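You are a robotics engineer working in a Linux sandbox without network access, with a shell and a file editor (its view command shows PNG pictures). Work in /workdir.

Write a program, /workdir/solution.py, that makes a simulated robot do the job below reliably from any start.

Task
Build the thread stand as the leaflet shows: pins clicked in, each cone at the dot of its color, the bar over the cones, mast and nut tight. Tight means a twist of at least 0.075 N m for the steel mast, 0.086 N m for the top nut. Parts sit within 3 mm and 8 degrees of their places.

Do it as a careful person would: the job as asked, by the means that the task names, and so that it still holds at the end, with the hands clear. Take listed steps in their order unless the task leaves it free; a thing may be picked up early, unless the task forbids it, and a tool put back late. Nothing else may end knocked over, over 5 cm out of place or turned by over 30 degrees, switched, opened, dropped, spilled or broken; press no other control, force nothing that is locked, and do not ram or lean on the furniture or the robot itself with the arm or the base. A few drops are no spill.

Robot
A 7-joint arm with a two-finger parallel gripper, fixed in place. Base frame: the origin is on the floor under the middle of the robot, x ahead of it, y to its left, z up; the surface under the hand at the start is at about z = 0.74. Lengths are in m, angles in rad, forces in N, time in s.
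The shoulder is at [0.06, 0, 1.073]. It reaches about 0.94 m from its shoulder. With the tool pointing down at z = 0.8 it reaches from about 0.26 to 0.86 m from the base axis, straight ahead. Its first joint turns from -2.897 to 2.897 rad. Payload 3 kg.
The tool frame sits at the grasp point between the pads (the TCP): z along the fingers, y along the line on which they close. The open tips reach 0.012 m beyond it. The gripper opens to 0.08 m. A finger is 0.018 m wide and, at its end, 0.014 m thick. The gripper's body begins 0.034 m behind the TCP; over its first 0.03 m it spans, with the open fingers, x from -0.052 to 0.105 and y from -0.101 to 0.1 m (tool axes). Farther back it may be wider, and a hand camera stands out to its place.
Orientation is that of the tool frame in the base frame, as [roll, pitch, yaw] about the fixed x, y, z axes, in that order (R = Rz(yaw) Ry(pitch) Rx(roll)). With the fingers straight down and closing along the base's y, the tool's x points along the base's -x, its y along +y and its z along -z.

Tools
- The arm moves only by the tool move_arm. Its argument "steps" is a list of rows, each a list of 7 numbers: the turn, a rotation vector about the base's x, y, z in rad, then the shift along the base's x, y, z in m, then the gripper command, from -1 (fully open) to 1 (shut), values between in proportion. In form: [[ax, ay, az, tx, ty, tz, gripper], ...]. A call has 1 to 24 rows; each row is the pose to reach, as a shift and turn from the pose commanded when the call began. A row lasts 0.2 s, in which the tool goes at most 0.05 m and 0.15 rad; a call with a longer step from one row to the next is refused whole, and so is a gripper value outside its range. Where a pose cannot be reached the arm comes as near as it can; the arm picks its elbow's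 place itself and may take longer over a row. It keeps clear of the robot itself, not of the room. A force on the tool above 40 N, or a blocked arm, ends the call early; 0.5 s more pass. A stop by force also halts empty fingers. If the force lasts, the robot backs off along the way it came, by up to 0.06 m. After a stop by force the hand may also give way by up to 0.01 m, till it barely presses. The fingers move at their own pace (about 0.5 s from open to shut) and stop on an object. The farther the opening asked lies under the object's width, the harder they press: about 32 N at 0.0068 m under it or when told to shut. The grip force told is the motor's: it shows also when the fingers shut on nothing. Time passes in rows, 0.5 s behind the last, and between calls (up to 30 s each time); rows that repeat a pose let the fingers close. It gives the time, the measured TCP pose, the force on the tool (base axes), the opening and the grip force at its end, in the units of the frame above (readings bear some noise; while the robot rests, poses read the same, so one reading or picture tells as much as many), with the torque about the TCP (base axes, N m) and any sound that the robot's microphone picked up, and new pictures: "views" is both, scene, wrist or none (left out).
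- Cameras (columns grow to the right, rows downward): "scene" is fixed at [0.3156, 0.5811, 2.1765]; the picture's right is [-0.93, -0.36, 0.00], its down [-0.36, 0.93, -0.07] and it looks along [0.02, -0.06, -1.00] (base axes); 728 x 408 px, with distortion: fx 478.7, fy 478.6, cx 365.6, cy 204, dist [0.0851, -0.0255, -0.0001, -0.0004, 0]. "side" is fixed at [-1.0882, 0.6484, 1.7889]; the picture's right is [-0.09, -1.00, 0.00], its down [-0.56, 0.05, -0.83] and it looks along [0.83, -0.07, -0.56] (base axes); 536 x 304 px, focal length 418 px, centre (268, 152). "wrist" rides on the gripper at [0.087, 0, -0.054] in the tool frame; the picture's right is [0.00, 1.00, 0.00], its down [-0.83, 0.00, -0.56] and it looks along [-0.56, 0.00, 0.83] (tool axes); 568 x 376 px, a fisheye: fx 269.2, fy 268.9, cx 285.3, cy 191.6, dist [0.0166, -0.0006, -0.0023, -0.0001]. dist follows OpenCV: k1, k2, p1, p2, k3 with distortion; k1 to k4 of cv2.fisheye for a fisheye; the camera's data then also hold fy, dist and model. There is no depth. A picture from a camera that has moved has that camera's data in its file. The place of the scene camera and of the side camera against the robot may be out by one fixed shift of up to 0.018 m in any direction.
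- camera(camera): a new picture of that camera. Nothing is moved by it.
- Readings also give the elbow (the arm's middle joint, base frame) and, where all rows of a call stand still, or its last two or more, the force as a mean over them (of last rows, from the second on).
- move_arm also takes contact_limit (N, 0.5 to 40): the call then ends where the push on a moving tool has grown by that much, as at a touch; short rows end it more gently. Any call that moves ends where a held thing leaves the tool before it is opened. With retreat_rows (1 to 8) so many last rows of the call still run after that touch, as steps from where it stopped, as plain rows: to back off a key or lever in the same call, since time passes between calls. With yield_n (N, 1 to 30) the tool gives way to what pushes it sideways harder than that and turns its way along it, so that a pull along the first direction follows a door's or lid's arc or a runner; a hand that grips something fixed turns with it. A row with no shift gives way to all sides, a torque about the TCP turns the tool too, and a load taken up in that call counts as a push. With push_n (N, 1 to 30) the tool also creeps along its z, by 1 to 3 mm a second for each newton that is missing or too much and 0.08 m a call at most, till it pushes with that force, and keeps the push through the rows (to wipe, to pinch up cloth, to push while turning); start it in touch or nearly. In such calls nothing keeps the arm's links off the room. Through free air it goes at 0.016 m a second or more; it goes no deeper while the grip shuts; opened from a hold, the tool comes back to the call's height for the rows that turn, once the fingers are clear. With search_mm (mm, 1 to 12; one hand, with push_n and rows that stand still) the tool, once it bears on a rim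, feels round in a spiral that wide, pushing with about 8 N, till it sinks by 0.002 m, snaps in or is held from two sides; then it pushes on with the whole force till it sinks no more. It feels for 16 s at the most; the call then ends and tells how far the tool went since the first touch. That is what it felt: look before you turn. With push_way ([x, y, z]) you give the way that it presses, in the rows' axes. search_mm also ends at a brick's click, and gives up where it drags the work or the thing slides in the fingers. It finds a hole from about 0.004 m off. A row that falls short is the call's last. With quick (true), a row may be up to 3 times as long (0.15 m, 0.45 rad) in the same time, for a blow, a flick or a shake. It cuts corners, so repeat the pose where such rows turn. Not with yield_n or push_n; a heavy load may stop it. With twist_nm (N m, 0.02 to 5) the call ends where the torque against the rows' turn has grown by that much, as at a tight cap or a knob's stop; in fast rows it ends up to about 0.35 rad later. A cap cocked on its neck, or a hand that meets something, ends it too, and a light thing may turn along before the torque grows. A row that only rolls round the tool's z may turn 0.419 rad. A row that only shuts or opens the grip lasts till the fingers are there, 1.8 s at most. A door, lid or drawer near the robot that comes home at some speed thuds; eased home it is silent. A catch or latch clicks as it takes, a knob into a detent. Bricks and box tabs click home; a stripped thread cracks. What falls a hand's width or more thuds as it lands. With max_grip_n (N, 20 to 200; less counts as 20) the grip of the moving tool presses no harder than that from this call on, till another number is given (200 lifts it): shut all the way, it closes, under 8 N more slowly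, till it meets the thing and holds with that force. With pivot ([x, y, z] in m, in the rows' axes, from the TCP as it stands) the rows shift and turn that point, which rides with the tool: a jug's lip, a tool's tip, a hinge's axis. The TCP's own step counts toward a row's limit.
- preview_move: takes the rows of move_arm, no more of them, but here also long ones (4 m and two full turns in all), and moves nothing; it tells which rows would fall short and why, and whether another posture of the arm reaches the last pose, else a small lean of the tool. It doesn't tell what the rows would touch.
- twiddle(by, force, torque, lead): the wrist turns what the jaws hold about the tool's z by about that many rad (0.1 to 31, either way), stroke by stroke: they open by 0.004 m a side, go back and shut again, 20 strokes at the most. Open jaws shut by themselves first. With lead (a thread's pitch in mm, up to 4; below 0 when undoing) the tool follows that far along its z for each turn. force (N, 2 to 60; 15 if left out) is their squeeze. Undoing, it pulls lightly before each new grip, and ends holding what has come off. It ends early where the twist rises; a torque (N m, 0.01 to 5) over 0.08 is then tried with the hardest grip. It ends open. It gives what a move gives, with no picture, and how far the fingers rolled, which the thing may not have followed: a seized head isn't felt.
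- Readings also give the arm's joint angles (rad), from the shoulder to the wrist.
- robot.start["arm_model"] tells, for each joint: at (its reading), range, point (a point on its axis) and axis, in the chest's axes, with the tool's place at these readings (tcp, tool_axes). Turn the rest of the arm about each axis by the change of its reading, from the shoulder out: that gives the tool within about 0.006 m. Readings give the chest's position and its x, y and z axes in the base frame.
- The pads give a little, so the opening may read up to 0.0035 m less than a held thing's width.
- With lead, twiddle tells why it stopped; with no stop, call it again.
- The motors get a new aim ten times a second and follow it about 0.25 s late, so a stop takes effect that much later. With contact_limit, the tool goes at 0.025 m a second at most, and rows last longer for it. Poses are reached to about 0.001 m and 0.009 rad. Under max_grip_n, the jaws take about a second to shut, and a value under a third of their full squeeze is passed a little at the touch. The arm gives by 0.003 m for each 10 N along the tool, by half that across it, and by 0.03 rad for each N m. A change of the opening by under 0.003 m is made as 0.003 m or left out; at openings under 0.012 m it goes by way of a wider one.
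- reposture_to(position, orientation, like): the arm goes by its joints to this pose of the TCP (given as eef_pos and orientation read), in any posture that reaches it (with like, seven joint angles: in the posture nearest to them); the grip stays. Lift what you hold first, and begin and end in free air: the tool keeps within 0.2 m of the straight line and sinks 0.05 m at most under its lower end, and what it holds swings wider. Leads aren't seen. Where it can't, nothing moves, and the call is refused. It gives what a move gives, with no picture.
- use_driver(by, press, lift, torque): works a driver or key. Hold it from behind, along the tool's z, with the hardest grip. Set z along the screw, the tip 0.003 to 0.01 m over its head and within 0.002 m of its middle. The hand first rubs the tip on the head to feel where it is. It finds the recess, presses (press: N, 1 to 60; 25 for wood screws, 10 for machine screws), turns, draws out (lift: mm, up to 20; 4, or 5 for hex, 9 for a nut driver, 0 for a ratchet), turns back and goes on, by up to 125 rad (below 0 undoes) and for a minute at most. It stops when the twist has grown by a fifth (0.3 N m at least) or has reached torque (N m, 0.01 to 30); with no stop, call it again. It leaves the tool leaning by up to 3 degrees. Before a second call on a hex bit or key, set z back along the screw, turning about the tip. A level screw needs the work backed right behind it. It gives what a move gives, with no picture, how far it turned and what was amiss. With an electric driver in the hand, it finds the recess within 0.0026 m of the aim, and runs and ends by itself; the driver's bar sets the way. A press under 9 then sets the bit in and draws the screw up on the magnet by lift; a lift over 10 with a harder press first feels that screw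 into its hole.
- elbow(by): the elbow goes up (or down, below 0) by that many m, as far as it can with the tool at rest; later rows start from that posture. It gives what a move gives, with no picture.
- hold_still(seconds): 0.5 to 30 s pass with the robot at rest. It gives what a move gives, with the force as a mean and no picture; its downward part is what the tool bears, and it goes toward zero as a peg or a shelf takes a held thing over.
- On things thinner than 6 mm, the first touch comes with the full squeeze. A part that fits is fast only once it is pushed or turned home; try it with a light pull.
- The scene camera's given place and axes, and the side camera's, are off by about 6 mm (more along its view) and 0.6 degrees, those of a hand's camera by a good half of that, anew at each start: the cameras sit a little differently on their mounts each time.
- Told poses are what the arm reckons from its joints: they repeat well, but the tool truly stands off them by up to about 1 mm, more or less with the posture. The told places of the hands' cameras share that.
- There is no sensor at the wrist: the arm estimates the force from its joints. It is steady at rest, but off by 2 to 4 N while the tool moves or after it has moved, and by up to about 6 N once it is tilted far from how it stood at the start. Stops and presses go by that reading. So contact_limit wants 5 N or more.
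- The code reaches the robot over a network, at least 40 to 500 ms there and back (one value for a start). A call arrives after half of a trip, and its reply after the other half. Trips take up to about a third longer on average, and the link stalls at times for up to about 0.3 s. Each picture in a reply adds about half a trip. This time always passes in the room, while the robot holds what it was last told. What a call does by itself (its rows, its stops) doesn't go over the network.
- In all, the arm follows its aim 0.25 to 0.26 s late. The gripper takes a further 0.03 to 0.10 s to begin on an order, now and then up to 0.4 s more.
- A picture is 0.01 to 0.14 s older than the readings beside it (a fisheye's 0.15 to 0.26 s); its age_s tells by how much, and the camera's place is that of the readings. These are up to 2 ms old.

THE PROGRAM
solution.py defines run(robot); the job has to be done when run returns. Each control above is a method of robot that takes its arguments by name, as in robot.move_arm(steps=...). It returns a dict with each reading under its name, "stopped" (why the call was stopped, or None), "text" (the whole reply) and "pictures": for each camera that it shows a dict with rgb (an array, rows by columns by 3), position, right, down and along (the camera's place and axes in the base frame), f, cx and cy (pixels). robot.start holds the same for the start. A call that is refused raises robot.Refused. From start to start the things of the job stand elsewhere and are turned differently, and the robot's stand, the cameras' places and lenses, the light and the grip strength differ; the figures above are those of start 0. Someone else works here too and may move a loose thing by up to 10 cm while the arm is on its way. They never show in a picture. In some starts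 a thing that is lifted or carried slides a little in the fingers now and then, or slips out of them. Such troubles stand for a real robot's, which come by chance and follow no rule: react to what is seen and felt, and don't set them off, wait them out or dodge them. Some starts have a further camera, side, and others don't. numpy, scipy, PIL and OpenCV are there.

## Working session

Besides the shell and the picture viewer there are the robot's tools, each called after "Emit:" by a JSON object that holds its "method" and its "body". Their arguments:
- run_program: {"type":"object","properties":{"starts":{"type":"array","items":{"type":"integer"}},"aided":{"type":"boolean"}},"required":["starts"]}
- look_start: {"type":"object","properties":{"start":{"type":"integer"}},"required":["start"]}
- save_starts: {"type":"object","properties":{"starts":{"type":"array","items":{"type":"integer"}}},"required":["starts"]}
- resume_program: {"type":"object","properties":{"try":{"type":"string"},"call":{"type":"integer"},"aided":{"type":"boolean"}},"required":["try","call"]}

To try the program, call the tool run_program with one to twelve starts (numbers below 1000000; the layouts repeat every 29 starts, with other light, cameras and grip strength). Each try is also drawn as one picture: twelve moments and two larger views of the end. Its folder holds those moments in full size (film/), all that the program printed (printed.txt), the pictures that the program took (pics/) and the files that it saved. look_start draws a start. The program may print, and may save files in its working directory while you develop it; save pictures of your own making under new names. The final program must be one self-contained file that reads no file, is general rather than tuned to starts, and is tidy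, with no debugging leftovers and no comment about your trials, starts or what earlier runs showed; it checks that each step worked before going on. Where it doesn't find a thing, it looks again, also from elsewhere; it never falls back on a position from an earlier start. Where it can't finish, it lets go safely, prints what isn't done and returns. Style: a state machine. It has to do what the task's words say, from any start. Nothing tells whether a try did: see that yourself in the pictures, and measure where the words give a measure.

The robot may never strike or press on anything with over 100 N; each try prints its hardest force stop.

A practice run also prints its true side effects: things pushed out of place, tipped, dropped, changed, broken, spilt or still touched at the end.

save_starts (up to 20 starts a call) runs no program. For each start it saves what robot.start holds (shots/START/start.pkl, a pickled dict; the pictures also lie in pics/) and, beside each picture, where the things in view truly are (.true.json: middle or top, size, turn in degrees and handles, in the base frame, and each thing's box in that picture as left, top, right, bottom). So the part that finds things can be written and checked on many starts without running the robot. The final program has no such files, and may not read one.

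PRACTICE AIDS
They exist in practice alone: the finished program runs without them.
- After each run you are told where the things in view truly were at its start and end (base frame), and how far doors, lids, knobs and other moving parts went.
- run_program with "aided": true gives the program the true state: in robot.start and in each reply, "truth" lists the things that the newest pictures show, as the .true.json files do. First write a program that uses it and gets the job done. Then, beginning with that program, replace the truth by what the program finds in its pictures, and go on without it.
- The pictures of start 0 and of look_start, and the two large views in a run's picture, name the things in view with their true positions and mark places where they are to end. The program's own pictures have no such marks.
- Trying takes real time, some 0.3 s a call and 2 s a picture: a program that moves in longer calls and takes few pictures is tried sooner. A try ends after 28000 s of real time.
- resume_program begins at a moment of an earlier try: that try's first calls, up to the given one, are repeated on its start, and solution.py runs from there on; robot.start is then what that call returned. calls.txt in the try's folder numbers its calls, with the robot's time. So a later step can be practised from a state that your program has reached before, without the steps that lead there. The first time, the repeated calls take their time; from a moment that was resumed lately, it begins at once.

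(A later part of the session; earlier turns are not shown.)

```bash
cd /workdir && cat src/c_find.py src/d_measure.py
```

```text
# ---------------------------------------------------------------- finding the parts

@dataclass(eq=False)
class Thing:
    kind: str
    xy: np.ndarray
    yaw: float = 0.0
    foot: float = TABLE                     # height of its underside
    colour: np.ndarray = None
    lean: float = 0.0                       # of its axis, from the upright toward its yaw
    origin: "Thing" = None                  # of a fallen part: how it stood at first

    @property
    def axis(self):
        return lift(np.sin(self.lean) * heading(self.yaw), np.cos(self.lean))

    def on_axis(self, height):
        return lift(self.xy, self.foot) + np.multiply.outer(height, self.axis)

    def at(self, along, across=0.0):
        """A point given in the thing's own axes."""
        return self.xy + np.stack(np.broadcast_arrays(along, across), -1) @ turn2(self.yaw).T

    def own(self, xy):
        """A point of the table, in the thing's own axes."""
        return (xy - self.xy) @ turn2(self.yaw)

    def covers(self, xy, margin):
        """Whether the point lies on this base, rack, bar or leaflet, or within the margin round it."""
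        along, across = self.own(xy).T
        if self.kind == "leaflet":
            return (np.abs(along) < LEAFLET_SIZE[0] / 2 + margin) & (-margin < across) & (across < 0.4)
        return (np.abs(along) < SIZE[self.kind][0] / 2 + margin) & (np.abs(across) < SIZE[self.kind][1] / 2 + margin)

    @property
    def top(self):
        return self.foot + HEIGHT[self.kind] * max(np.cos(self.lean), 0) + RADIUS.get(self.kind, 0) * np.sin(self.lean)

    @property
    def middle(self):
        return self.on_axis(HEIGHT[self.kind] / 2)

    def posed(self, middle, yaw, lean):
        """The same part in another pose."""
        foot = middle - HEIGHT[self.kind] / 2 * replace(self, yaw=yaw, lean=lean).axis
        return replace(self, xy=foot[:2], foot=foot[2], yaw=yaw, lean=lean)

    def rested(self, xy, floor, yaw, lean):
        """The same part with its middle over xy, touching the floor."""
        if not lean:
            return replace(self, xy=xy, foot=floor, yaw=yaw, lean=0.0)
        return self.posed(lift(xy, floor + underside(self.kind, np.cos(lean))), yaw, lean)


SIGHT_HEIGHT = {"pad": 0.006, "holder": 0.032, "cone": 0.113, "nut": 0.009}


def likeness(kind, ring):
    """Above 0 where a round part of this kind shows. ring(r) gives the colours round each place."""
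    centre = ring(0.0)[0]
    if kind == "cone":
        tube, yarn = ring(0.009)[..., 0], ring(0.015)[..., 0]
        dimmest = np.sort(tube, 0)[1]
        return np.minimum.reduce([dimmest - centre[..., 0] - 0.6, dimmest + 0.15,
                                  tube.mean(0) - yarn.mean(0) - 0.2])
    if kind == "holder":
        rim, around = ring(0.008), ring(0.034)
        grey = rim.mean(0)
        table = np.sort(around[..., 1], 0)[2]
        return np.minimum.reduce([rim[..., 0].min(0) - centre[..., 0] - 0.4, grey[..., 0] + 0.9,
                                  10 * (grey[..., 1] - 0.06), 10 * (0.45 - grey[..., 1]),
                                  10 * (0.3 - np.abs(grey[..., 2])), 10 * (0.14 - table)])
    if kind == "pad":
        felt, around = ring(0.019), ring(0.036)[..., 2]
        return np.minimum(felt[..., 2].min(0) - np.maximum(np.sort(around, 0)[-2], 0.1) - 0.2,
                          felt[..., 0].mean(0) - centre[..., 0] - 0.1)
    cap, around = ring(0.007), ring(0.025)[..., 2]
    return np.minimum(cap[..., 2].min(0) - np.maximum(np.sort(around, 0)[-2], 0.1) - 0.15,
                      centre[..., 0] - cap[..., 0].mean(0) + 0.3)


def sightings(view, kind, near=None, reach=0.4, foot=TABLE):
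    """Places where one view shows a round part of this kind, the likeliest first."""
    cell, z = 0.002, foot + SIGHT_HEIGHT[kind]
    near = view.position[:2] if near is None else near
    steps = np.arange(-reach - 0.04, reach + 0.04, cell)
    places = np.dstack(np.meshgrid(steps, steps)) + near
    colours = view.sample(lift(places, z))

    def ring(radius):
        shifts = np.round(circle(8) * radius / cell).astype(int) if radius else [(0, 0)]
        return np.array([np.roll(colours, (-dy, -dx), (0, 1)) for dx, dy in shifts])

    score = np.nan_to_num(likeness(kind, ring), nan=-1.0)
    score[np.abs(places - near).max(-1) > reach] = -1.0
    count, labels = cv2.connectedComponents((score > 0).astype(np.uint8))
    found = []
    for label in range(1, count):
        weights = score[labels == label]
        found.append((weights.max(), weights @ places[labels == label] / weights.sum()))
    return [xy for _, xy in sorted(found, key=lambda item: -item[0])]


def faces(view, points):
    """Whether the view looks steeply enough at the points, and has them all in the picture."""
    offset = points - view.position
    steep = np.linalg.norm(offset[..., :2], axis=-1) < -1.1 * offset[..., 2]
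    return bool(np.all(steep & view.project(points)[1]))


def ramp(values, low, high):
    return np.clip((values - low) / (high - low), 0.0, 1.0)


def material(kind, colours):
    """From 0 to 1: how much the colours are those of the plate, the leaflet, the rack or the bar."""
    light, warmth, redness = np.moveaxis(colours, -1, 0)
    if kind == "rack":
        return (ramp(warmth, 0.4, 0.55) * ramp(warmth, 1.25, 1.1) * ramp(redness, 0.6, 0.5)
                * ramp(light, -0.8, -0.6))
    if kind == "bar":
        return ramp(light, -0.25, -0.6) * ramp(np.abs(redness), 0.45, 0.3) * ramp(warmth, -0.1, 0.05)
    return ramp(light, 0.0, 0.2) * ramp(warmth, 0.06, 0.16) * ramp(warmth, 0.7, 0.55)


def table_outline(plan):
    """The corners of as much of the table top as the plan shows."""
    bare = (plan.seen & (np.abs(plan.colours[..., 1:]).max(-1) < 0.1)).astype(np.uint8)
    _, labels, stats, _ = cv2.connectedComponentsWithStats(cv2.morphologyEx(bare, cv2.MORPH_OPEN, np.ones((7, 7))))
    cells = np.argwhere(labels == 1 + stats[1:, cv2.CC_STAT_AREA].argmax())[:, ::-1]
    return cv2.convexHull((plan.corner + plan.cell * cells).astype(np.float32))


def stencils(kind, along, across):
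    """Two sets of weights over a thing's own plane: on it, and on the bare table round it."""
    if kind == "leaflet":
        half_length, half_width = LEAFLET_SIZE[0] / 2, 0.012
        across = across - half_width
    else:
        half_length, half_width = np.array(SIZE[kind]) / 2
    past_end, past_side = np.abs(along) - half_length, np.abs(across) - half_width
    gap = 0.010 if kind == "rack" else 0.002
    inside = (past_end < 0) & (past_side < 0)
    ends = (past_end > gap) & (past_end < gap + 0.014) & (past_side < 0)
    sides = (past_side > gap) & (past_side < gap + 0.014) & (past_end < 0)
    if kind == "leaflet":
        sides &= across < 0
    return inside / inside.sum(), 0.35 * ends / ends.sum() + 0.65 * sides / sides.sum()


def find_long(plan, kind, avoid=(), least=0.25):
    """The best fit of a thing's outline in a plan, or None."""
    shrink = 2
    cell = plan.cell * shrink
    stuff = material(kind, plan.colours)
    bare = ramp(np.abs(plan.colours[..., 1]), 0.25, 0.1) * (1 - stuff) * plan.seen
    for thing in avoid:
        length, width = np.array(SIZE[thing.kind]) / 2 + 0.012
        corners = thing.at(length * np.array([1, 1, -1, -1]), width * np.array([1, -1, -1, 1]))
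        cv2.fillConvexPoly(stuff, np.round((corners - plan.corner) / plan.cell).astype(np.int32), 0.0)
    maps = [cv2.blur(image.astype(np.float32), (3, 3))[::shrink, ::shrink] for image in (stuff, bare)]
    half = int((0.24 if kind == "leaflet" else SIZE[kind][0] / 2 + 0.04) / cell)
    grid = np.dstack(np.meshgrid(*[np.arange(-half, half + 1) * cell] * 2))
    best, found = least, None
    for yaw in np.radians(np.arange(0, 360 if kind == "leaflet" else 180, 2)):
        weights = stencils(kind, *np.moveaxis(grid @ turn2(yaw), -1, 0))
        on, off = (cv2.filter2D(image, -1, kernel.astype(np.float32), borderType=cv2.BORDER_CONSTANT)
                   for image, kernel in zip(maps, weights))
        _, score, _, (column, row) = cv2.minMaxLoc(on * on * off)
        if score > best:
            best, found = score, Thing(kind, plan.place(column * shrink, row * shrink), yaw)
    return found


# ---------------------------------------------------------------- measuring them

BRIGHTNESS, REDNESS, ANY_COLOUR = np.array([1.0, 0, 0]), np.array([0, 0, 1.0]), np.ones(3)


def find_spot(view, xy, z, radius, reach, channels, least=0.3):
    """The middle of a round mark (a hole, a dot, an eyelet) within reach of xy, or None."""
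    steps = np.linspace(-reach, reach, 2 * int(np.ceil(4 * reach / radius)) + 1)
    places = np.dstack(np.meshgrid(steps, steps)).reshape(-1, 1, 2) + xy
    inner = view.sample(lift(places + 0.7 * radius * circle(8), z)) * channels
    outer = view.sample(lift(places + 1.45 * radius * circle(8), z)) * channels
    step = inner - outer
    mean = step.mean(1, keepdims=True)
    contrast = np.sort((step * mean).sum(-1) / np.maximum(np.linalg.norm(mean, axis=-1), 1e-6), 1)[:, :3].mean(1)
    contrast = np.nan_to_num(contrast)
    if contrast.max() < least:
        return None
    centre, spokes = places[contrast.argmax(), 0], circle(32)
    radii = radius * np.linspace(1.5, 0.4, 23)
    for _ in range(3):
        profile = view.sample(lift(centre + spokes[:, None] * radii[:, None], z)) * channels
        if not np.isfinite(profile).all():
            return None
        change = np.linalg.norm(profile - profile[:, :2].mean(1, keepdims=True), axis=-1)
        change /= np.maximum(change.max(1, keepdims=True), 1e-6)
        index = np.maximum((change > 0.5).argmax(1), 1)
        before, after = change[np.arange(32), index - 1], change[np.arange(32), index]
        edge = radii[index - 1] + (radii[1] - radii[0]) * (0.5 - before) / np.maximum(after - before, 1e-3)
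        terms, weights = np.c_[spokes, np.ones(32)], np.ones(32)
        for _ in range(5):
            fit = np.linalg.lstsq(terms * weights[:, None], edge * weights, rcond=None)[0]
            error = np.abs(terms @ fit - edge)
            weights = 1 / np.sqrt(1 + (error / (0.1 * radius)) ** 2)
        centre = centre + fit[:2]
    is_round = 0.6 * radius < fit[2] < 1.35 * radius and np.percentile(error, 75) < 0.15 * radius
    return centre if is_round and np.abs(centre - xy).max() < reach + 0.3 * radius else None


def measure_round(view, thing, reach=0.006):
    """Where a pad, holder, cone or nut stands, by its hole or, for the nut, by its outline."""
    if thing.kind == "nut":
        return find_spot(view, thing.xy, thing.foot + HEIGHT["nut"] / 2, RADIUS["nut"], reach, REDNESS, 0.15)
    hole = {"pad": 0.0058, "holder": 0.0049, "cone": 0.0067}[thing.kind]
    return find_spot(view, thing.xy, thing.top, hole, reach, BRIGHTNESS, 0.2)


def find_round(views, kind):
    """Round parts that stand on the table: those on which views from different places agree."""
    z = TABLE + SIGHT_HEIGHT[kind]
    seen = [(index, xy) for index, view in enumerate(views) for xy in sightings(view, kind)
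            if faces(view, lift(xy, z))]
    found = []
    while seen:
        places = np.array([xy for _, xy in seen])
        close = np.linalg.norm(places[:, None] - places, axis=-1) < 0.007
        group = close[close.sum(1).argmax()]
        xy = np.median(places[group], 0)
        voters = {index for (index, _), member in zip(seen, group) if member}
        seen = [item for item in seen if np.linalg.norm(item[1] - xy) > 0.012]
        possible = sum(faces(view, lift(xy + 0.036 * circle(8), z)) for view in views)
        spread = np.ptp([views[index].position for index in voters], axis=0).max()
        if len(voters) >= max(2, 0.4 * possible) and spread > 0.08:
            measured = [measure_round(views[index], Thing(kind, xy)) for index in voters]
            measured = np.array([place for place in measured if place is not None]).reshape(-1, 2)
            if len(measured) >= 2 and np.sort(np.linalg.norm(measured - np.median(measured, 0), axis=1))[1] < 0.002:
                found.append(Thing(kind, np.median(measured, 0)))
    return found


def fit_rigid(thing, marks):
    """The thing, shifted and turned so that its marks (own place, measured place) agree; or None."""
    while len(marks) >= 3:
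        own, measured = (np.array(side) for side in zip(*marks))
        a, b = own - own.mean(0), measured - measured.mean(0)
        yaw = np.arctan2((a[:, 0] * b[:, 1] - a[:, 1] * b[:, 0]).sum(), (a * b).sum())
        fitted = Thing(thing.kind, measured.mean(0) - turn2(yaw) @ own.mean(0), yaw, thing.foot)
        errors = np.linalg.norm(fitted.at(*own.T) - measured, axis=1)
        if errors.max() < 0.0015:
            return fitted if np.ptp(own[:, 0]) > 0.1 else None
        marks = [mark for mark, error in zip(marks, errors) if error < errors.max()]
    return None


def base_marks(view, base, reach, holes=STATIONS):
    """The colour dots and the open holes of the plate that the view shows."""
    wanted = [((x, DOT_OFFSET), 0.007, ANY_COLOUR) for x in STATIONS] + [((x, 0.0), 0.0035, BRIGHTNESS) for x in holes]
    marks = [(own, find_spot(view, base.at(*own), PLATE, radius, reach, channels)) for own, radius, channels in wanted]
    return [mark for mark in marks if mark[1] is not None]


def bar_marks(view, bar, reach):
    marks = [((x, 0.0), find_spot(view, bar.at(x), bar.top, 0.005, reach, BRIGHTNESS)) for x in STATIONS]
    return [mark for mark in marks if mark[1] is not None]


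def orient_base(views, base):
    """The base, turned so that its dots lie on the side where the views show them; or None."""
    options = [Thing("base", base.xy, base.yaw + turn) for turn in (0.0, np.pi)]
    counts = [sum(len(base_marks(view, option, 0.012, ())) for view in views) for option in options]
    return options[int(np.argmax(counts))] if max(counts) >= 3 + 2 * min(counts) else None


def calibrate(views, base, mount):
    """How the camera sits on the hand, and where the base is, from the plate's marks in all views."""
    for reach in (0.014, 0.003):
        marks = [(view, base_marks(view, base, reach)) for view in views]
        marks = [(view, np.array([own for own, _ in found]),
                  view.project(lift([xy for _, xy in found], PLATE))[0]) for view, found in marks if len(found) >= 3]
        if len(marks) < 4:
            return None

        def errors(x):
            plate = Thing("base", x[6:8], x[8])
            parts = [x[:3] / 0.02, x[3:6] / 0.05]
            for view, own, pixels in marks:
                view.remount(x[:6])
                parts.append((view.project(lift(plate.at(*own.T), PLATE))[0] - pixels).ravel())
            return np.concatenate(parts)

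        result = least_squares(errors, np.r_[mount, base.xy, base.yaw], loss="soft_l1", f_scale=0.4, x_scale=0.001)
        mount, base = result.x[:6], Thing("base", result.x[6:8], result.x[8])
        for view in views:
            view.remount(mount)
    return (mount, base) if np.median(np.abs(result.fun)) < 0.6 else None


def rod_evidence(views, places, radius, low, high):
    """How well the two edges of an upright rod at each place show, from 0 to 1, over the views."""
    heights = np.linspace(low, high, 9)[:, None, None]
    offsets = np.array([-radius - 0.0015, -radius + 0.0015, radius - 0.0015, radius + 0.0015])[:, None, None]
    total, weights = 0.0, 1e-6
    for view in views:
        way = places - view.position[:2]
        distance = np.linalg.norm(way, axis=-1)
        across = way[:, ::-1] * [-1, 1] / np.maximum(distance, 1e-6)[:, None]
        colours = view.sample(lift(np.broadcast_to(places + offsets * across, (9, 4, len(places), 2)), heights))
        steps = np.linalg.norm((colours[:, [0, 3]] - colours[:, [1, 2]]) * [1.0, 2.0, 1.0], axis=-1)
        edges = np.tanh(steps / 0.5)
        shown = np.isfinite(edges).all(1)
        sides = np.where(shown[:, None], edges, 0.0).sum(0) / np.maximum(shown.sum(0), 1)
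        weight = shown.mean(0) * ramp(distance / (view.position[2] - low), 0.15, 0.35)
        total, weights = total + weight * np.sqrt(sides[0] * sides[1]), weights + weight
    return total / weights


def find_rod(views, rod, reach=0.005):
    """Where an upright rod stands, within reach of its place, from views from different sides; and the evidence."""
    steps = np.arange(-reach, reach + 1e-6, 0.0005)
    places = np.dstack(np.meshgrid(steps, steps)).reshape(-1, 2) + rod.xy
    evidence = rod_evidence(views, places, RADIUS[rod.kind], *(rod.foot + np.array(RODS[rod.kind])))
    weights = np.maximum(evidence - 0.85 * evidence.max(), 1e-9)
    weights *= np.linalg.norm(places - places[evidence.argmax()], axis=1) < 0.003
    return weights @ places / weights.sum(), evidence.max()


def find_rods(views, rack, has_mast):
    """The rack, placed more closely by the rods that stand in it, and those rods."""
    cell, half_length, half_width = 0.001, 0.12, 0.035
    along, across = np.meshgrid(np.arange(-half_length, half_length, cell), np.arange(-half_width, half_width, cell))
    places = rack.at(along, across).reshape(-1, 2)
    views = [view for view in views if faces(view, lift(rack.xy, RACK))]
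    slots = [("pin", x) for x in RACK_PINS] + [("mast", RACK_MAST)] * has_mast
    maps = {kind: rod_evidence(views, places, RADIUS[kind], IN_RACK + low, IN_RACK + high).reshape(along.shape)
            for kind, (low, high) in RODS.items()}
    shifts, turns = np.arange(-0.016, 0.0161, cell), np.radians(np.arange(-8, 8.1, 0.5))
    dx, dy, turn = np.meshgrid(shifts, shifts, np.r_[turns, turns + np.pi])
    score = -np.hypot(dx, dy)
    for kind, x in slots:
        column = np.round((dx + x * np.cos(turn) + half_length) / cell).astype(int)
        row = np.round((dy + x * np.sin(turn) + half_width) / cell).astype(int)
        score += maps[kind][row, column] ** 2
    best = np.unravel_index(score.argmax(), score.shape)
    rack = Thing("rack", rack.at(dx[best], dy[best]), rack.yaw + turn[best])
    rods = []
    for kind, x in slots:
        xy, evidence = find_rod(views, Thing(kind, rack.at(x), foot=IN_RACK), reach=0.003)
        if evidence > 0.4:
            rods.append(Thing(kind, xy, foot=IN_RACK))
    return rack, rods


def yarn_colour(views, cone):
    samples = []
    for view in views:
        slant = np.linalg.norm(cone.xy - view.position[:2]) / (view.position[2] - cone.top)
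        if 0.3 < slant < 1.2:
            samples.extend(view.sample(lift(np.tile(cone.xy, (5, 1)), cone.foot + np.linspace(0.03, 0.06, 5))))
    return middle(np.array(samples)) if samples else np.full(3, np.nan)


def plate_colour(views, base, along, across):
    points = lift(base.at(along, across) + 0.003 * circle(8), PLATE)
    return middle(np.concatenate([view.sample(points) for view in views]))


def colour_gap(yarn, dot):
    """How unlike a cone's yarn and a dot are, by hue; both are given relative to the white plate."""
    if not np.linalg.norm(yarn[1:]) > 0.3:
        return np.pi
    return abs(wrap(np.arctan2(yarn[2], yarn[1]) - np.arctan2(dot[2], dot[1])))


def felt_pixels(view, pad):
    """Which pixels the pad fills for certain, its hole aside."""
    area = np.zeros(view.colours.shape[:2], np.uint8)
    for radius, value in ((RADIUS["pad"] + 0.002, 1), (0.011, 0)):
        rims = np.concatenate([lift(pad.xy + radius * circle(32), z) for z in (pad.foot, pad.top)])
        cv2.fillConvexPoly(area, cv2.convexHull(view.project(rims)[0].astype(np.int32)), value)
    red = cv2.erode((view.redness() > 0.35).astype(np.uint8), np.ones((5, 5), np.uint8))
    return (area & red) > 0
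```

```bash
cd /workdir && cat src/d_seek.py src/f_arm.py
```

```text
# ---------------------------------------------------------------- parts that have fallen

def tinted(part, colours):
    """From 0 to 1: how much the colours are those of the part."""
    light, warmth, redness = np.moveaxis(colours, -1, 0)
    if part.kind == "cone":
        return ramp(np.linalg.norm((colours - part.colour) * [0.3, 1, 1], axis=-1), 0.6, 0.4)
    if part.kind in ("pad", "nut"):
        return ramp(redness, 0.25, 0.45) * ramp(warmth - redness, 0.35, 0.2)
    return ramp(light, -1.1, -0.8) * ramp(warmth, 0.05, 0.12) * ramp(warmth, 0.6, 0.45) * ramp(np.abs(redness - 0.1), 0.2, 0.12)


def outline(kind, centres, axes, camera):
    """Points round a part's outline as the camera would see it, and the way outward at each.

    First come pairs along the sides, then two pairs where the sides would run on, then the two ends.
    """
    length = HEIGHT[kind]
    heights = np.r_[np.linspace(0.002, length - 0.002, 5 + int(min(length, 0.11) / 0.012)), -0.015, length + 0.015]
    across = unit(np.cross(axes, centres - camera))
    points, normals = [], []
    for height, side in itertools.product(heights, (-1, 1)):
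        radius = np.interp(np.clip(height, 0.12 * length, 0.88 * length) if height % length != height else height, *PROFILE[kind])
        points.append(centres + (height - length / 2) * axes + side * radius * across)
        normals.append(side * across)
    for end, radius in ((-1, PROFILE[kind][1][0]), (1, PROFILE[kind][1][-1])):
        hub = centres + end * length / 2 * axes
        ray = unit(hub - camera)
        along = (axes * ray).sum(-1, keepdims=True)
        for cosine, sine in heading(np.array([0.5, 1.05, np.pi / 2, np.pi - 1.05, np.pi - 0.5])):
            points.append(hub + radius * (cosine * across - end * np.sign(along) * sine * np.cross(across, axes)))
            normals.append(unit(np.abs(along) * cosine * across + end * sine * unit(axes - along * ray)))
    return np.array(points), np.array(normals)


def outline_evidence(view, part, centres, axes, blur):
    """How well the view shows the part in each of the poses, from 0 to 1; NaN where it is out of sight."""
    points, normals = outline(part.kind, centres, axes, view.position)
    reach = np.maximum(blur, 0.005 * np.linalg.norm(points - view.position, axis=-1, keepdims=True))
    inner, outer, beyond = view.sample(points + np.multiply.outer([-1, 1, 3], reach * normals))
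    step, slope = (np.tanh(np.linalg.norm((outer - other) * [1, 2, 1], axis=-1) / 0.4) for other in (inner, beyond))
    edge = step - 0.6 * slope
    shown, edge = np.isfinite(edge).mean(0), np.nan_to_num(edge)
    own, running_on = np.r_[edge[:-14], edge[-10:]], np.maximum(edge[-14:-10], 0)
    core = centres + np.multiply.outer(np.linspace(-0.3, 0.3, 5) * HEIGHT[part.kind], axes)
    tint = (np.nan_to_num(tinted(part, view.sample(core)), nan=0.5) * view.changed(core)).mean(0)
    return np.where(shown > 0.6, tint * (own.mean(0) / np.maximum(shown, 0.8) - 0.5 * running_on.mean(0)), np.nan)


def pose_evidence(views, part, centres, axes, blur):
    """The mean evidence in the better half of the views that have the part in sight, or in the best four."""
    evidence = np.array([outline_evidence(view, part, centres, axes, blur) for view in views])
    shown = np.isfinite(evidence).sum(0)
    count = np.maximum((shown + 1) // 2, np.clip(shown, 3, 4))
    best_first = -np.sort(-np.nan_to_num(evidence), 0)
    return (best_first * (np.arange(len(views))[:, None] < count)).sum(0) / count


def underside(kind, rise):
    """How far a part reaches below its middle, when its axis has this upward share."""
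    heights, radii = np.array(PROFILE[kind])
    return (np.multiply.outer(rise, HEIGHT[kind] / 2 - heights)
            + np.multiply.outer(np.sqrt(np.maximum(1 - rise ** 2, 0)), radii)).max(-1)


def resting_poses(kind, places, yaws, random):
    """For each yaw, a pose (middle, axis) in which a part could have come to rest at one of the places."""
    count = len(yaws)
    leans = [np.full(count, LYING[kind]), random.normal(LYING[kind], 0.25, count),
             random.uniform(0, np.pi, count), np.zeros(count)]
    leans = np.choose(random.choice(4, count, p=[0.45, 0.25, 0.2, 0.1]), leans)
    axes = lift(np.sin(leans)[:, None] * heading(yaws), np.cos(leans))
    return random.choice(places, count) + np.outer(underside(kind, axes[:, 2]), UP), axes


def fit_outline(views, part, centres, axes, allowed, random):
    """Breeds the poses that match the views best. Gives pairs (evidence, part), one for each place, the best first."""
    kind = part.kind
    for blur, kept, spread in ((0.0025, 150, 0.004), (0.0025, 100, 0.003), (0.002, 60, 0.002), (0.0015, 40, 0.002),
                               (0.001, 30, 0.001), (0.0, 20, 0.001), (0.0, 20, 0.0005), (0.0, 20, 0.0003), (0.0, 20, 0.0)):
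        free = allowed(centres, axes)
        if not free.any():
            return []
        centres, axes = centres[free], axes[free]
        evidence = np.concatenate([pose_evidence(views, part, centres[first:first + 5000], axes[first:first + 5000], blur)
                                   for first in range(0, len(centres), 5000)])
        chosen = []
        for index in np.argsort(-evidence)[:2000]:
            rivals = (np.linalg.norm(centres[chosen] - centres[index], axis=1) < 0.02) & (axes[chosen] @ axes[index] > 0)
            if len(chosen) < kept and rivals.sum() < (kept // 10 if spread else 1):
                chosen.append(index)
        if not spread:
            break
        noise = random.normal(size=(2, len(chosen), 3000 // kept, 3)) * random.uniform(0, spread, (len(chosen), 3000 // kept, 1))
        noise[:, :, 0] = 0.0
        centres, axes = centres[chosen, None], axes[chosen, None]
        centres = (centres + noise[0] + noise[0, ..., :1] * axes * HEIGHT[kind] / 0.04).reshape(-1, 3)
        axes = unit(axes + noise[1] / max(HEIGHT[kind] / 2, RADIUS[kind]))
        axes[:, 1::10] *= -1
        axes = axes.reshape(-1, 3)
    return [(evidence[index], part.posed(centres[index], np.arctan2(y, x), np.arccos(z)))
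            for index, (x, y, z) in zip(chosen, axes[chosen])]


def upside_down(views, part):
    """Whether a part whose outline is the same at both ends has been fitted the wrong way round."""
    def hole(height, outward):
        face, across = part.on_axis(height), lift(heading(part.yaw + np.pi / 2), 0.0)
        samples = [view.sample(face + np.outer([0.0, 0.009, -0.009], across)) for view in views
                   if unit(view.position - face) @ outward > 0.25]
        contrasts = [np.linalg.norm(colours[0] - colours[1:].mean(0)) - 0.45 for colours in samples]
        return np.nan_to_num(contrasts).sum()

    if part.kind == "nut":
        return hole(HEIGHT["nut"], part.axis) > hole(0.0, -part.axis)
    return part.kind == "pad" and part.lean > np.pi / 2

# ---------------------------------------------------------------- moving the arm

class Arm:
    """Moves the tool to absolute poses, by keeping track of the pose last commanded."""

    FELL_SHORT = "the arm fell short"

    def __init__(self, robot):
        self.robot = robot
        self.opening = 0.08
        self.sounds = ""
        self.read(robot.start)
        self.aim_at_reading()

    def read(self, reply):
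        self.reply = reply
        self.position = np.array(reply["eef_pos"], float)
        self.axes = Rotation.from_euler("xyz", reply["orientation"]).as_matrix()
        self.width = reply["gripper_width"]
        self.joints = np.array(reply["joint angles"], float)
        self.sounds += str(reply.get("heard") or "")
        return reply

    def clicked(self):
        return "snap" in self.sounds or "click" in self.sounds

    def feels_grip(self):
        return self.reply["grasp_force"] > 0.8

    def aim_at_reading(self):
        self.aim, self.aim_axes = self.position, self.axes

    def astray(self):
        turn = Rotation.from_matrix(self.aim_axes @ self.axes.T).magnitude()
        return "out of reach" in self.reply["text"] or np.linalg.norm(self.aim - self.position) > 0.02 or turn > 0.08

    @property
    def pose(self):
        x, y, _ = self.axes.T
        yaw = np.arctan2(-y[0], y[1])
        return Pose(self.position, yaw, np.arctan2(-x[2], -x[:2] @ heading(yaw)))

    def spaced(self, frames, step):
        """The way from the present aim through the frames (position, axes), in rows of at most step."""
        path = [(self.aim, self.aim_axes)]
        for position, axes in frames:
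            start, start_axes = path[-1]
            turn = Rotation.from_matrix(axes @ start_axes.T).as_rotvec()
            count = max(1, int(np.ceil(max(np.linalg.norm(position - start) / step, np.linalg.norm(turn) / 0.14))))
            path += [(start + share * (position - start), Rotation.from_rotvec(share * turn).as_matrix() @ start_axes)
                     for share in np.arange(1, count + 1) / count]
        return path[1:]

    def run(self, frames, step=0.04, views="none", **options):
        """Goes through the frames. Returns why it stopped early, or None.

        The robot at times takes softly held felt for lost; the move goes on as long as the jaws still feel it.
        """
        path, stopped = self.spaced(frames, step), None
        for _ in range(60):
            part, path = path[:21], path[21:]
            rows = [[*Rotation.from_matrix(axes @ self.aim_axes.T).as_rotvec(), *(position - self.aim),
                     1 - self.opening / 0.04] for position, axes in part]
            reply = self.read(self.robot.move_arm(steps=np.array(rows).tolist(), views="none" if path else views, **options))
            self.aim, self.aim_axes = part[-1]
            stopped = reply["stopped"] or ("push_n" not in options and self.astray() and self.FELL_SHORT) or None
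            if stopped == self.FELL_SHORT: DBG('   ** short', PIC(), (self.aim - self.position) * 1e3, Rotation.from_matrix(self.aim_axes @ self.axes.T).as_rotvec(), len(rows), reply['text'][:150].replace('\n', ' '))
            if stopped or "push_n" in options:
                self.aim_at_reading()
            lost_in_row = re.search(r"row (\d+).*left the tool", stopped or "")
            if lost_in_row and self.opening > 0 and self.feels_grip():
                path = self.spaced(part[min(int(lost_in_row[1]), len(part)) - 1:] + path, step)
            elif stopped or not path:
                break
        return stopped

    def line(self, position=None, axes=None, rest=0, **options):
        """Goes straight to a position and turns to the axes, then rests for so many rows."""
        frame = (self.aim if position is None else position, self.aim_axes if axes is None else axes)
        return self.run([frame] * (1 + rest), **options)

    def shift(self, dz, **options):
        """Goes up or down by dz."""
        return self.line(self.aim + dz * UP, **options)

    def withdraw(self):
        """Lifts the open hand a little, which also lets go of any push that the arm still kept up."""
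        self.shift(0.018, step=0.01, rest=2)
        self.aim_at_reading()

    def follow(self, legs, **options):
        """Follows a route's legs, with a short halt at each corner."""
        frames = []
        for leg in legs:
            last = frames[-1] if frames else (self.aim, self.aim_axes)
            if len(leg) > 1 or np.linalg.norm(leg[0].position - last[0]) > 0.002:
                poses = [leg[0], *leg[1:-1:2], leg[-1], leg[-1]]
                frames += [(pose.position, pose.axes) for pose in poses]
        goal = legs[-1][-1]
        return self.run(frames + [(goal.position, goal.axes)] * 2, **options)

    def set_jaws(self, opening, rest=2, **options):
        """Felt gives way in jerks, each of which ends the call, so the order is repeated till it is carried out."""
        self.opening = opening
        for _ in range(4):
            if not self.line(rest=rest, **options):
                break

    def steer(self, point, target, axes, heights, **options):
        """Lowers a point of the tool (in its frame) over the target, through the heights.

        The joints stick a little, so each step takes up what the readings show is still amiss. The force
        estimate jumps at times, so a stop counts only when it comes again at the same step.
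        """
        for index, z in enumerate(heights):
            gain = 1.0 if index == 0 else 0.8
            for _ in range(2):
                turn = Rotation.from_matrix(axes @ self.axes.T).as_rotvec() * (gain if index < 2 else 0.0)
                turned = Rotation.from_rotvec(turn).as_matrix()
                error = lift(target, z) - (self.position + turned @ self.axes @ point)
                stopped = self.line(self.aim + error * [gain, gain, 1.0], turned @ self.aim_axes,
                                    step=0.015, rest=1, **options)
                if not stopped:
                    break
                DBG('   ** steer', index, PIC(), self.reply['ft_force'], stopped[:90])
            if stopped:
                return stopped
        return None

    def turn_about(self, xy, angle, **options):
        """Swings the tool round the upright line through xy."""
        centre = lift(xy, 0.0)
        turns = Rotation.from_rotvec(np.outer(np.linspace(0, angle, int(abs(angle) / 0.12) + 2)[1:], UP)).as_matrix()
        return self.run([(centre + turn @ (self.aim - centre), turn @ self.aim_axes) for turn in turns], **options)

    def twiddle(self, by, pitch):
        """Screws what the jaws hold. Returns how far the fingers rolled, and whether it came tight."""
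        reply = self.read(self.robot.twiddle(by=by, force=15, torque=TIGHT, lead=pitch * np.sign(by)))
        self.aim_at_reading()
        self.opening = self.width
        return abs(reply["fingers rolled"]), "torque asked for" in (reply["stopped"] or "")

    def raise_elbow(self):
        self.read(self.robot.elbow(by=0.3))

    def twisted(self):
        """Whether the upper arm has wound itself far from its plain posture."""
        return abs(self.joints[2]) > 1.05

    def straighten(self, pose):
        """Goes by the joints to a pose that faces away from the robot, in the plain posture."""
        orientation = Rotation.from_matrix(pose.axes).as_euler("xyz")
        try:
            self.read(self.robot.reposture_to(position=pose.position.tolist(), orientation=orientation.tolist(),
                                              like=[float(pose.yaw), 0.2, 0.0, 1.6, 0.0, 1.3, 0.0]))
        except self.robot.Refused:
            DBG('   ** refused')
            self.raise_elbow()
        self.aim_at_reading()
```

```bash
cd /workdir && cat src/e_plan.py
```

```text
# ---------------------------------------------------------------- keeping clear

def slab(thing, length, width, z):
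    along, across = np.meshgrid(*[np.linspace(-side / 2, side / 2, int(side / 0.009) + 2) for side in (length, width)])
    return lift(thing.at(along, across).reshape(-1, 2), z)


def balls(thing):
    """The thing as balls (x, y, z, radius), for the planner to keep clear of."""
    def column(low, high, radius, step):
        heights = np.arange(low, high + 1e-6, step)
        return np.c_[np.tile(thing.xy, (len(heights), 1)), heights, np.broadcast_to(radius, len(heights))]

    def rim(radius, z):
        return np.c_[lift(thing.xy + (radius - 0.002) * circle(16), z - 0.002), np.full(16, 0.002)]

    kind = thing.kind
    if kind == "leaflet":
        length, height = LEAFLET_SIZE
        along, up = np.meshgrid(np.linspace(-length / 2, length / 2, 22), np.linspace(0, height, 16))
        back, z = up * np.sin(LEAFLET_LEAN), TABLE + up * np.cos(LEAFLET_LEAN)
        face = lift(thing.at(along, back + 0.004), z).reshape(-1, 3)
        prop = lift(thing.at(along, 2 * back.max() - back), z)[::2, ::3].reshape(-1, 3)
        return np.c_[np.r_[face, prop], np.full(len(face) + len(prop), 0.013)]
    if kind in SIZE:
        points = slab(thing, *SIZE[kind], thing.top - 0.001)
        stud = [[*thing.xy, HANDLING["mast"].entry - 0.004, 0.005]] * (kind == "base")
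        return np.array([*np.c_[points, np.full(len(points), 0.001)], *stud])
    if thing.lean:
        inset = min(0.7 * RADIUS[kind], HEIGHT[kind] / 2)
        heights = np.arange(inset, HEIGHT[kind] - inset + 0.002, 0.004)
        return np.c_[thing.on_axis(heights), np.interp(heights, *PROFILE[kind])]
    if kind in RODS:
        return column(thing.top - 0.004 * int(HEIGHT[kind] / 0.004), thing.top - 0.004, RADIUS[kind], 0.004)
    if kind == "cone":
        body = column(thing.foot + 0.015, thing.foot + 0.085, np.linspace(0.026, 0.0205, 8), 0.01)
        return np.r_[body, rim(0.0185, thing.top - 0.010), rim(0.011, thing.top)]
    middle_ball = column(thing.top - 0.002, thing.top - 0.002, 0.002, 1.0)
    if kind == "holder":
        return np.r_[middle_ball, rim(0.011, thing.top), rim(0.0145, thing.foot + 0.014)]
    return np.r_[middle_ball, rim(RADIUS[kind], thing.top), rim(RADIUS[kind] / 2, thing.top)]


def cloud(things):
    return np.concatenate([np.zeros((0, 4))] + [balls(thing) for thing in things])


def room(thing, obstacles):
    """The least gap between a part and the obstacles, seen from above."""
    own = thing.own(obstacles[:, :2])
    if thing.kind == "bar":
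        gaps = np.linalg.norm(np.maximum(np.abs(own) - np.array(SIZE["bar"]) / 2, 0), axis=1)
    else:
        own[:, 0] -= np.clip(own[:, 0], 0, HEIGHT[thing.kind] * np.sin(thing.lean))
        gaps = np.linalg.norm(own, axis=1) - RADIUS[thing.kind]
    return (gaps - obstacles[:, 3]).min()


def cylinder_gap(points, start, end, radius):
    axis = unit(end - start)
    offset = points - (start + end) / 2
    along = offset @ axis
    out = np.stack([np.sqrt(np.maximum((offset ** 2).sum(1) - along ** 2, 0)) - radius,
                    np.abs(along) - np.linalg.norm(end - start) / 2])
    return np.linalg.norm(np.maximum(out, 0), axis=0) + np.minimum(out.max(0), 0)


def box_gap(points, boxes):
    out = np.abs(points[:, None] - boxes.mean(2)) - np.ptp(boxes, axis=2) / 2
    return (np.linalg.norm(np.maximum(out, 0), axis=-1) + np.minimum(out.max(-1), 0)).min(1)


def hand_boxes(opening):
    """Palm, the box behind it, the camera with its stalk, and the fingers: ranges in tool axes."""
    boxes = [[(-0.023, 0.023), (-0.104, 0.104), (-0.070, -0.034)],
             [(-0.031, 0.031), (-0.104, 0.104), (-0.125, -0.070)],
             [(-0.052, -0.023), (-0.021, 0.021), (-0.085, -0.034)],
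             [(0.066, 0.106), (-0.021, 0.021), (-0.080, -0.034)],
             [(0.023, 0.080), (-0.012, 0.012), (-0.100, -0.055)]]
    for side in (-1, 1):
        for thickness, span in ((0.014, (-0.006, 0.012)), (0.020, (-0.013, -0.006)), (0.027, (-0.034, -0.013))):
            boxes.append([(-0.010, 0.010), sorted(side * (opening / 2 + np.array([0, thickness]))), span])
    return np.array(boxes)


def fingertip(tilt):
    """The lowest point of the fingers, in the tool's frame."""
    return np.array([0.009 * np.sign(tilt), 0.0, 0.012])


@dataclass(frozen=True)
class Pose:
    position: np.ndarray
    yaw: float
    tilt: float = 0.0

    @property
    def axes(self):
        return pointing(self.yaw, self.tilt)

    def at_height(self, z):
        return replace(self, position=lift(self.position[:2], z))

    def over(self, floor):
        """The pose, raised as far as is needed for the fingertips to clear the floor."""
        return self.at_height(max(self.position[2], floor + 0.0013 - self.axes[2] @ fingertip(self.tilt)))


@dataclass
class Load:
    """A part in the hand: its underside's middle and its axes, both in the tool's frame."""
    kind: str
    foot: np.ndarray
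    axes: np.ndarray
    retries: int = 0

    @classmethod
    def of(cls, thing, position, axes):
        """The thing in a hand that has shut on it. The jaws bring its axis into their middle plane."""
        axis, foot = thing.axis @ axes, (thing.on_axis(0.0) - position) @ axes
        up, held_at = unit(axis * [1, 0, 1]), -foot @ axis
        return cls(thing.kind, (foot + held_at * axis) * [1, 0, 1] - held_at * up,
                   np.column_stack([np.cross([0, 1, 0], up), [0, 1, 0], up]))

    def pose(self, thing):
        """The pose of the hand that holds the load where the thing is, and leaning like it."""
        tilt = wrap(np.arctan2(-self.axes[0, 2], -self.axes[2, 2]) - thing.lean)
        return Pose(thing.on_axis(0.0) - pointing(thing.yaw, tilt) @ self.foot, thing.yaw, tilt)

    def gap(self, points):
        own = (points - self.foot) @ self.axes
        if self.kind == "bar":
            half = np.array(SIZE["bar"]) / 2
            return box_gap(own, np.array([[(-half[0], half[0]), (-half[1], half[1]), (0, HEIGHT["bar"])]]))
        return cylinder_gap(own, np.zeros(3), UP * HEIGHT[self.kind], RADIUS[self.kind])


@dataclass
class Posture:
    wrist: np.ndarray
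    forearm: np.ndarray     # its axis
    outward: np.ndarray     # from the wrist to the hand's axis
    stretch: float          # from the shoulder to the wrist
    bend: float             # between the forearm and the hand
    roll: float             # of the last joint


def in_sight(camera, point, obstacles, margin=0.008):
    """Whether nothing stands between the camera and the point."""
    higher = obstacles[obstacles[:, 2] > point[2] + 0.005]
    return bool(np.all(cylinder_gap(higher[:, :3], point, camera, margin) > higher[:, 3]))


def would_see(pose, point, obstacles, load=None):
    """Whether the hand camera would have the point in plain view from the pose."""
    own = (point - pose.position) @ pose.axes
    x, y, z = CAMERA_AXES @ (own - CAMERA_AT)
    camera = pose.position + pose.axes @ CAMERA_AT
    return (abs(x) < 0.75 * z and -0.62 * z < y < 0.15 * z
            and np.linalg.norm((point - camera)[:2]) < camera[2] - point[2]
            and not (load and load.gap(np.linspace(CAMERA_AT, own, 40)).min() < 0.006)
            and in_sight(camera, point, obstacles))


class Planner:
    """Knows the arm's shape, and finds poses and ways that keep it clear of the things."""

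    UPPER_ARM, FOREARM, FOREARM_BEND = 0.3266, 0.3928, 0.212
    WRIST_OFFSET, HAND_LENGTH, FULL_STRETCH = 0.088, 0.207, 0.714
    CARRY_ABOVE = TABLE + HEIGHT["cone"] + 0.015
    TILTS = np.radians([-45, -40, -35, -30, -25, -20, -16, -12, -8, -4, 0, 4, 8, 12, 16, 20, 26])
    YAWS = np.radians(np.arange(0, 360, 10))

    def __init__(self, start):
        model = start["arm_model"]
        self.shoulder = np.array(start["chest position"]) + np.array(model["point"][1]) @ np.array(start["chest axes"])
        self.roll_range = model["range"][6]
        self.daring = 0.0           # how much of its margin the hand gives up, where there is no other way

    def polar(self, xy):
        x, y = xy[:2] - self.shoulder[:2]
        return np.hypot(x, y), np.arctan2(y, x)

    def cartesian(self, radius, azimuth, z):
        return lift(self.shoulder[:2] + radius * heading(azimuth), z)

    def roll(self, angle):
        """The angle as the last joint would read it."""
        centre = np.mean(self.roll_range)
        return centre + wrap(angle - centre)

    def posture(self, pose):
        """How the arm stands at the pose with its elbow up, or None if that is out of reach."""
        x, y, z = pose.axes.T
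        forearm = unit(lift(heading(self.polar(pose.position)[1]), -0.3))
        for _ in range(5):
            outward = unit(forearm - z * (forearm @ z))
            wrist = pose.position - self.HAND_LENGTH * z - self.WRIST_OFFSET * outward
            stretch = np.linalg.norm(wrist - self.shoulder)
            line = (wrist - self.shoulder) / stretch
            cosine = (stretch ** 2 + self.FOREARM ** 2 - self.UPPER_ARM ** 2) / (2 * stretch * self.FOREARM)
            bend = np.arccos(np.clip(cosine, -1, 1)) + self.FOREARM_BEND
            forearm = line * np.cos(bend) - unit(UP - line * line[2]) * np.sin(bend)
        if not 0.24 < stretch < self.FULL_STRETCH or forearm @ z > np.cos(0.24):
            return None
        return Posture(wrist, forearm, outward, stretch, np.arccos(forearm @ z),
                       self.roll(np.arctan2(outward @ y, -outward @ x)))

    def suits(self, pose, spare_roll=0.0):
        """Whether the pose is in reach, with the wrist's joints well inside their ranges."""
        posture, (least, most) = self.posture(pose), self.roll_range
        return bool(posture) and posture.bend > 0.34 and least + 0.3 < posture.roll < most - 0.4 - spare_roll

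    def clearance(self, pose, obstacles, opening, load=None, floor=TABLE):
        """The least gap between the robot (with its load) and the obstacles; -1 if out of reach."""
        posture = self.posture(pose)
        if posture is None:
            return -1.0
        wrist, forearm, outward = posture.wrist, posture.forearm, posture.outward
        axes, boxes = pose.axes, hand_boxes(opening)
        tool, left = axes[:, 2], unit(np.cross(forearm, axes[:, 2]))
        lowest = pose.position[2] + boxes[:5].mean(2) @ axes[2] - np.ptp(boxes[:5], axis=2) / 2 @ np.abs(axes[2])
        gaps = [0.05, lowest.min() - floor]
        column = np.c_[np.tile(self.shoulder[:2], (8, 1)), np.linspace(TABLE, 1.2, 8), np.full(8, 0.14)]
        near = np.r_[obstacles[np.linalg.norm(obstacles[:, :3] - pose.position, axis=1) < 0.27], column]
        own = (near[:, :3] - pose.position) @ axes
        gaps.append((box_gap(own, boxes) - near[:, 3]).min())
        if load:
            gaps.append((load.gap(own) - near[:, 3]).min())
        tall = obstacles[obstacles[:, 2] > min(wrist[2], pose.position[2] + 0.12) - 0.11]
        if len(tall):
            lobe = axes @ np.array([-0.04, -0.04, 0.0])
            links = [(pose.position - 0.10 * tool, pose.position - 0.29 * tool, 0.045),
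                     (pose.position - 0.10 * tool + lobe, pose.position - 0.14 * tool + lobe, 0.032),
                     (wrist, wrist + self.WRIST_OFFSET * outward, 0.054),
                     (wrist - 0.065 * left, wrist + 0.14 * left, 0.062),
                     (wrist + 0.085 * left, wrist - 0.2 * forearm + 0.04 * left, 0.055),
                     (wrist - 0.08 * forearm, wrist - 0.40 * forearm, 0.070)]
            gaps += [(cylinder_gap(tall[:, :3], *link) - tall[:, 3]).min() for link in links]
        return min(gaps)

    def sweep(self, start, goal):
        """Closely spaced poses from start to goal, on an arc round the robot."""
        def numbers(pose):
            (radius, azimuth), posture = self.polar(pose.position), self.posture(pose)
            roll = posture.roll if posture else self.roll(azimuth - pose.yaw)
            return np.array([radius, azimuth, pose.position[2], roll + wrap(azimuth - pose.yaw - roll), pose.tilt])

        a, b = numbers(start), numbers(goal)
        change = np.abs(b - a)
        length = np.linalg.norm(change[:3] * [1, max(a[0], b[0]), 1])
        turn = np.hypot(abs((b - a)[1] - (b - a)[3]), change[4])
        count = max(1, int(np.ceil(max(length / 0.015, turn / 0.06))))
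        return [Pose(self.cartesian(*row[:3]), row[1] - row[3], row[4]) for row in np.linspace(a, b, count + 1)[1:]]

    def within_reach(self, pose):
        """The pose, drawn in toward the robot (or out from it) as far as is needed to reach it."""
        radius, azimuth = self.polar(pose.position)
        for shift in np.arange(0, 0.3, 0.01) * np.sign(0.5 - radius):
            moved = replace(pose, position=self.cartesian(radius + shift, azimuth, pose.position[2]))
            if self.posture(moved):
                return moved
        return None

    def ceiling(self, pose, z):
        """The pose, raised straight toward z as far as the arm reaches."""
        heights = [*np.arange(pose.position[2], z, 0.01), z]
        return pose.at_height(max([pose.position[2]] + [h for h in heights if self.posture(pose.at_height(h))]))

    def route(self, start, goal, obstacles, opening, load=None):
        """Legs from start to goal: straight up, across at the lowest safe height, straight down."""
        def climb(pose, z, inside):
            radius, azimuth = self.polar(pose.position)
            return [self.ceiling(pose, z),
                    self.within_reach(replace(pose, position=self.cartesian(min(radius, inside), azimuth, z)))]

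        hang = np.linalg.norm(load.foot) if load else 0.015
        lowest = max(start.position[2], goal.position[2], self.CARRY_ABOVE + hang)
        options = sorted(itertools.product(np.arange(0, 0.3, 0.03), (1.0, 0.62, 0.52, 0.42)),
                         key=lambda option: option[0] + 0.15 * (1 - option[1]))
        for rise, inside in options:
            corners = [*climb(start, lowest + rise, inside), *climb(goal, lowest + rise, inside)[::-1]]
            if any(corner is None for corner in corners):
                continue
            ends = [self.clearance(corner, obstacles, opening, load) for corner in (corners[0], corners[3])]
            legs = [self.sweep(a, b) for a, b in zip([start] + corners, corners + [goal])]
            needed = (min(0.018, ends[0] - 0.002), 0.018, min(0.018, ends[1] - 0.002))
            if all(self.clearance(pose, obstacles, opening, load) > max(least, 0.003)
                   for leg, least in zip(legs[1:4], needed) for pose in leg[::-2]):
                return legs
        raise Setback("no free way for the arm")

    def viewpoint(self, point, grip, z, slant, aside, obstacles, opening, load=None):
        """A free pose at height z or above, turned like the grip, whose camera faces the point; or None."""
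        for tilt in (grip.tilt, 0.0):
            axes = pointing(grip.yaw, tilt)
            camera = axes @ CAMERA_AT
            back = (z + camera[2] - point[2]) * np.tan(slant + tilt)
            xy = point[:2] - back * heading(grip.yaw) - camera[:2] + aside * axes[:2, 1]
            for height in np.arange(z, z + 0.2, 0.02):
                pose = self.within_reach(Pose(lift(xy, height), grip.yaw, tilt))
                if pose and self.clearance(pose, obstacles, opening, load) > 0.012:
                    return pose
        return None

    def merit(self, pose, obstacles, opening, headroom, spare_roll=0.0, load=None, floor=TABLE):
        """From 0 to 1: how freely the hand stands at the pose and can rise from it."""
        if not self.suits(pose, spare_roll) or not self.posture(pose.at_height(pose.position[2] + headroom)):
            return 0.0
        gap, posture = self.clearance(pose, obstacles, opening, load, floor) + self.daring, self.posture(pose)
        comfort = (1 - 0.03 * abs(posture.roll + 0.4) - 0.3 * ramp(posture.stretch, 0.68, 0.71)
                   - 0.15 * ramp(posture.bend, 0.45, 0.34))
        return comfort * np.tanh(gap / 0.012) if gap > 0.002 else 0.0

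    def grips(self, point, yaws, obstacles, opening, headroom, spare_roll=0.0, insets=(0.0,), floor=TABLE):
        """For each tilt, the best way to stand at the point, or short of it by an inset: (merit, pose)."""
        best, obstacles = [], obstacles[obstacles[:, 2] >= floor]
        for tilt in self.TILTS:
            options = []
            for inset, yaw in itertools.product(insets, yaws):
                pose = Pose(point - lift(inset * np.sign(tilt) * heading(yaw), 0.0), yaw, tilt).over(floor)
                merit = self.merit(pose, obstacles, opening, headroom, spare_roll, floor=floor)
                options.append(((1 - 50 * inset) * merit, pose))
            best.append(best_of(options))
        return best

    def touches(self, points, yaws, obstacles):
        """The best few poses that have the fingertips on one of the points."""
        options = []
        for point, tilt in itertools.product(points, self.TILTS):
            poses = [Pose(point - pointing(yaw, tilt) @ fingertip(tilt), yaw, tilt) for yaw in yaws]
            options.append(best_of((self.merit(pose, obstacles, DRAG_OPENING, 0.03) / (1 + 0.3 * abs(tilt)), pose)
                                   for pose in poses))
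        return ranked(options)[:16]

    def stroke(self, starts, shift, obstacles, opening):
        """The two ends of a free, level stroke by the shift from one of the poses, or None."""
        for start in starts:
            way = [replace(start, position=start.position + lift(share * shift, 0.0)) for share in np.linspace(0, 1, 7)]
            if all(self.merit(pose, obstacles, opening, 0.03) > 0.2 for pose in way):
                return start, way[-1]
        return None
```

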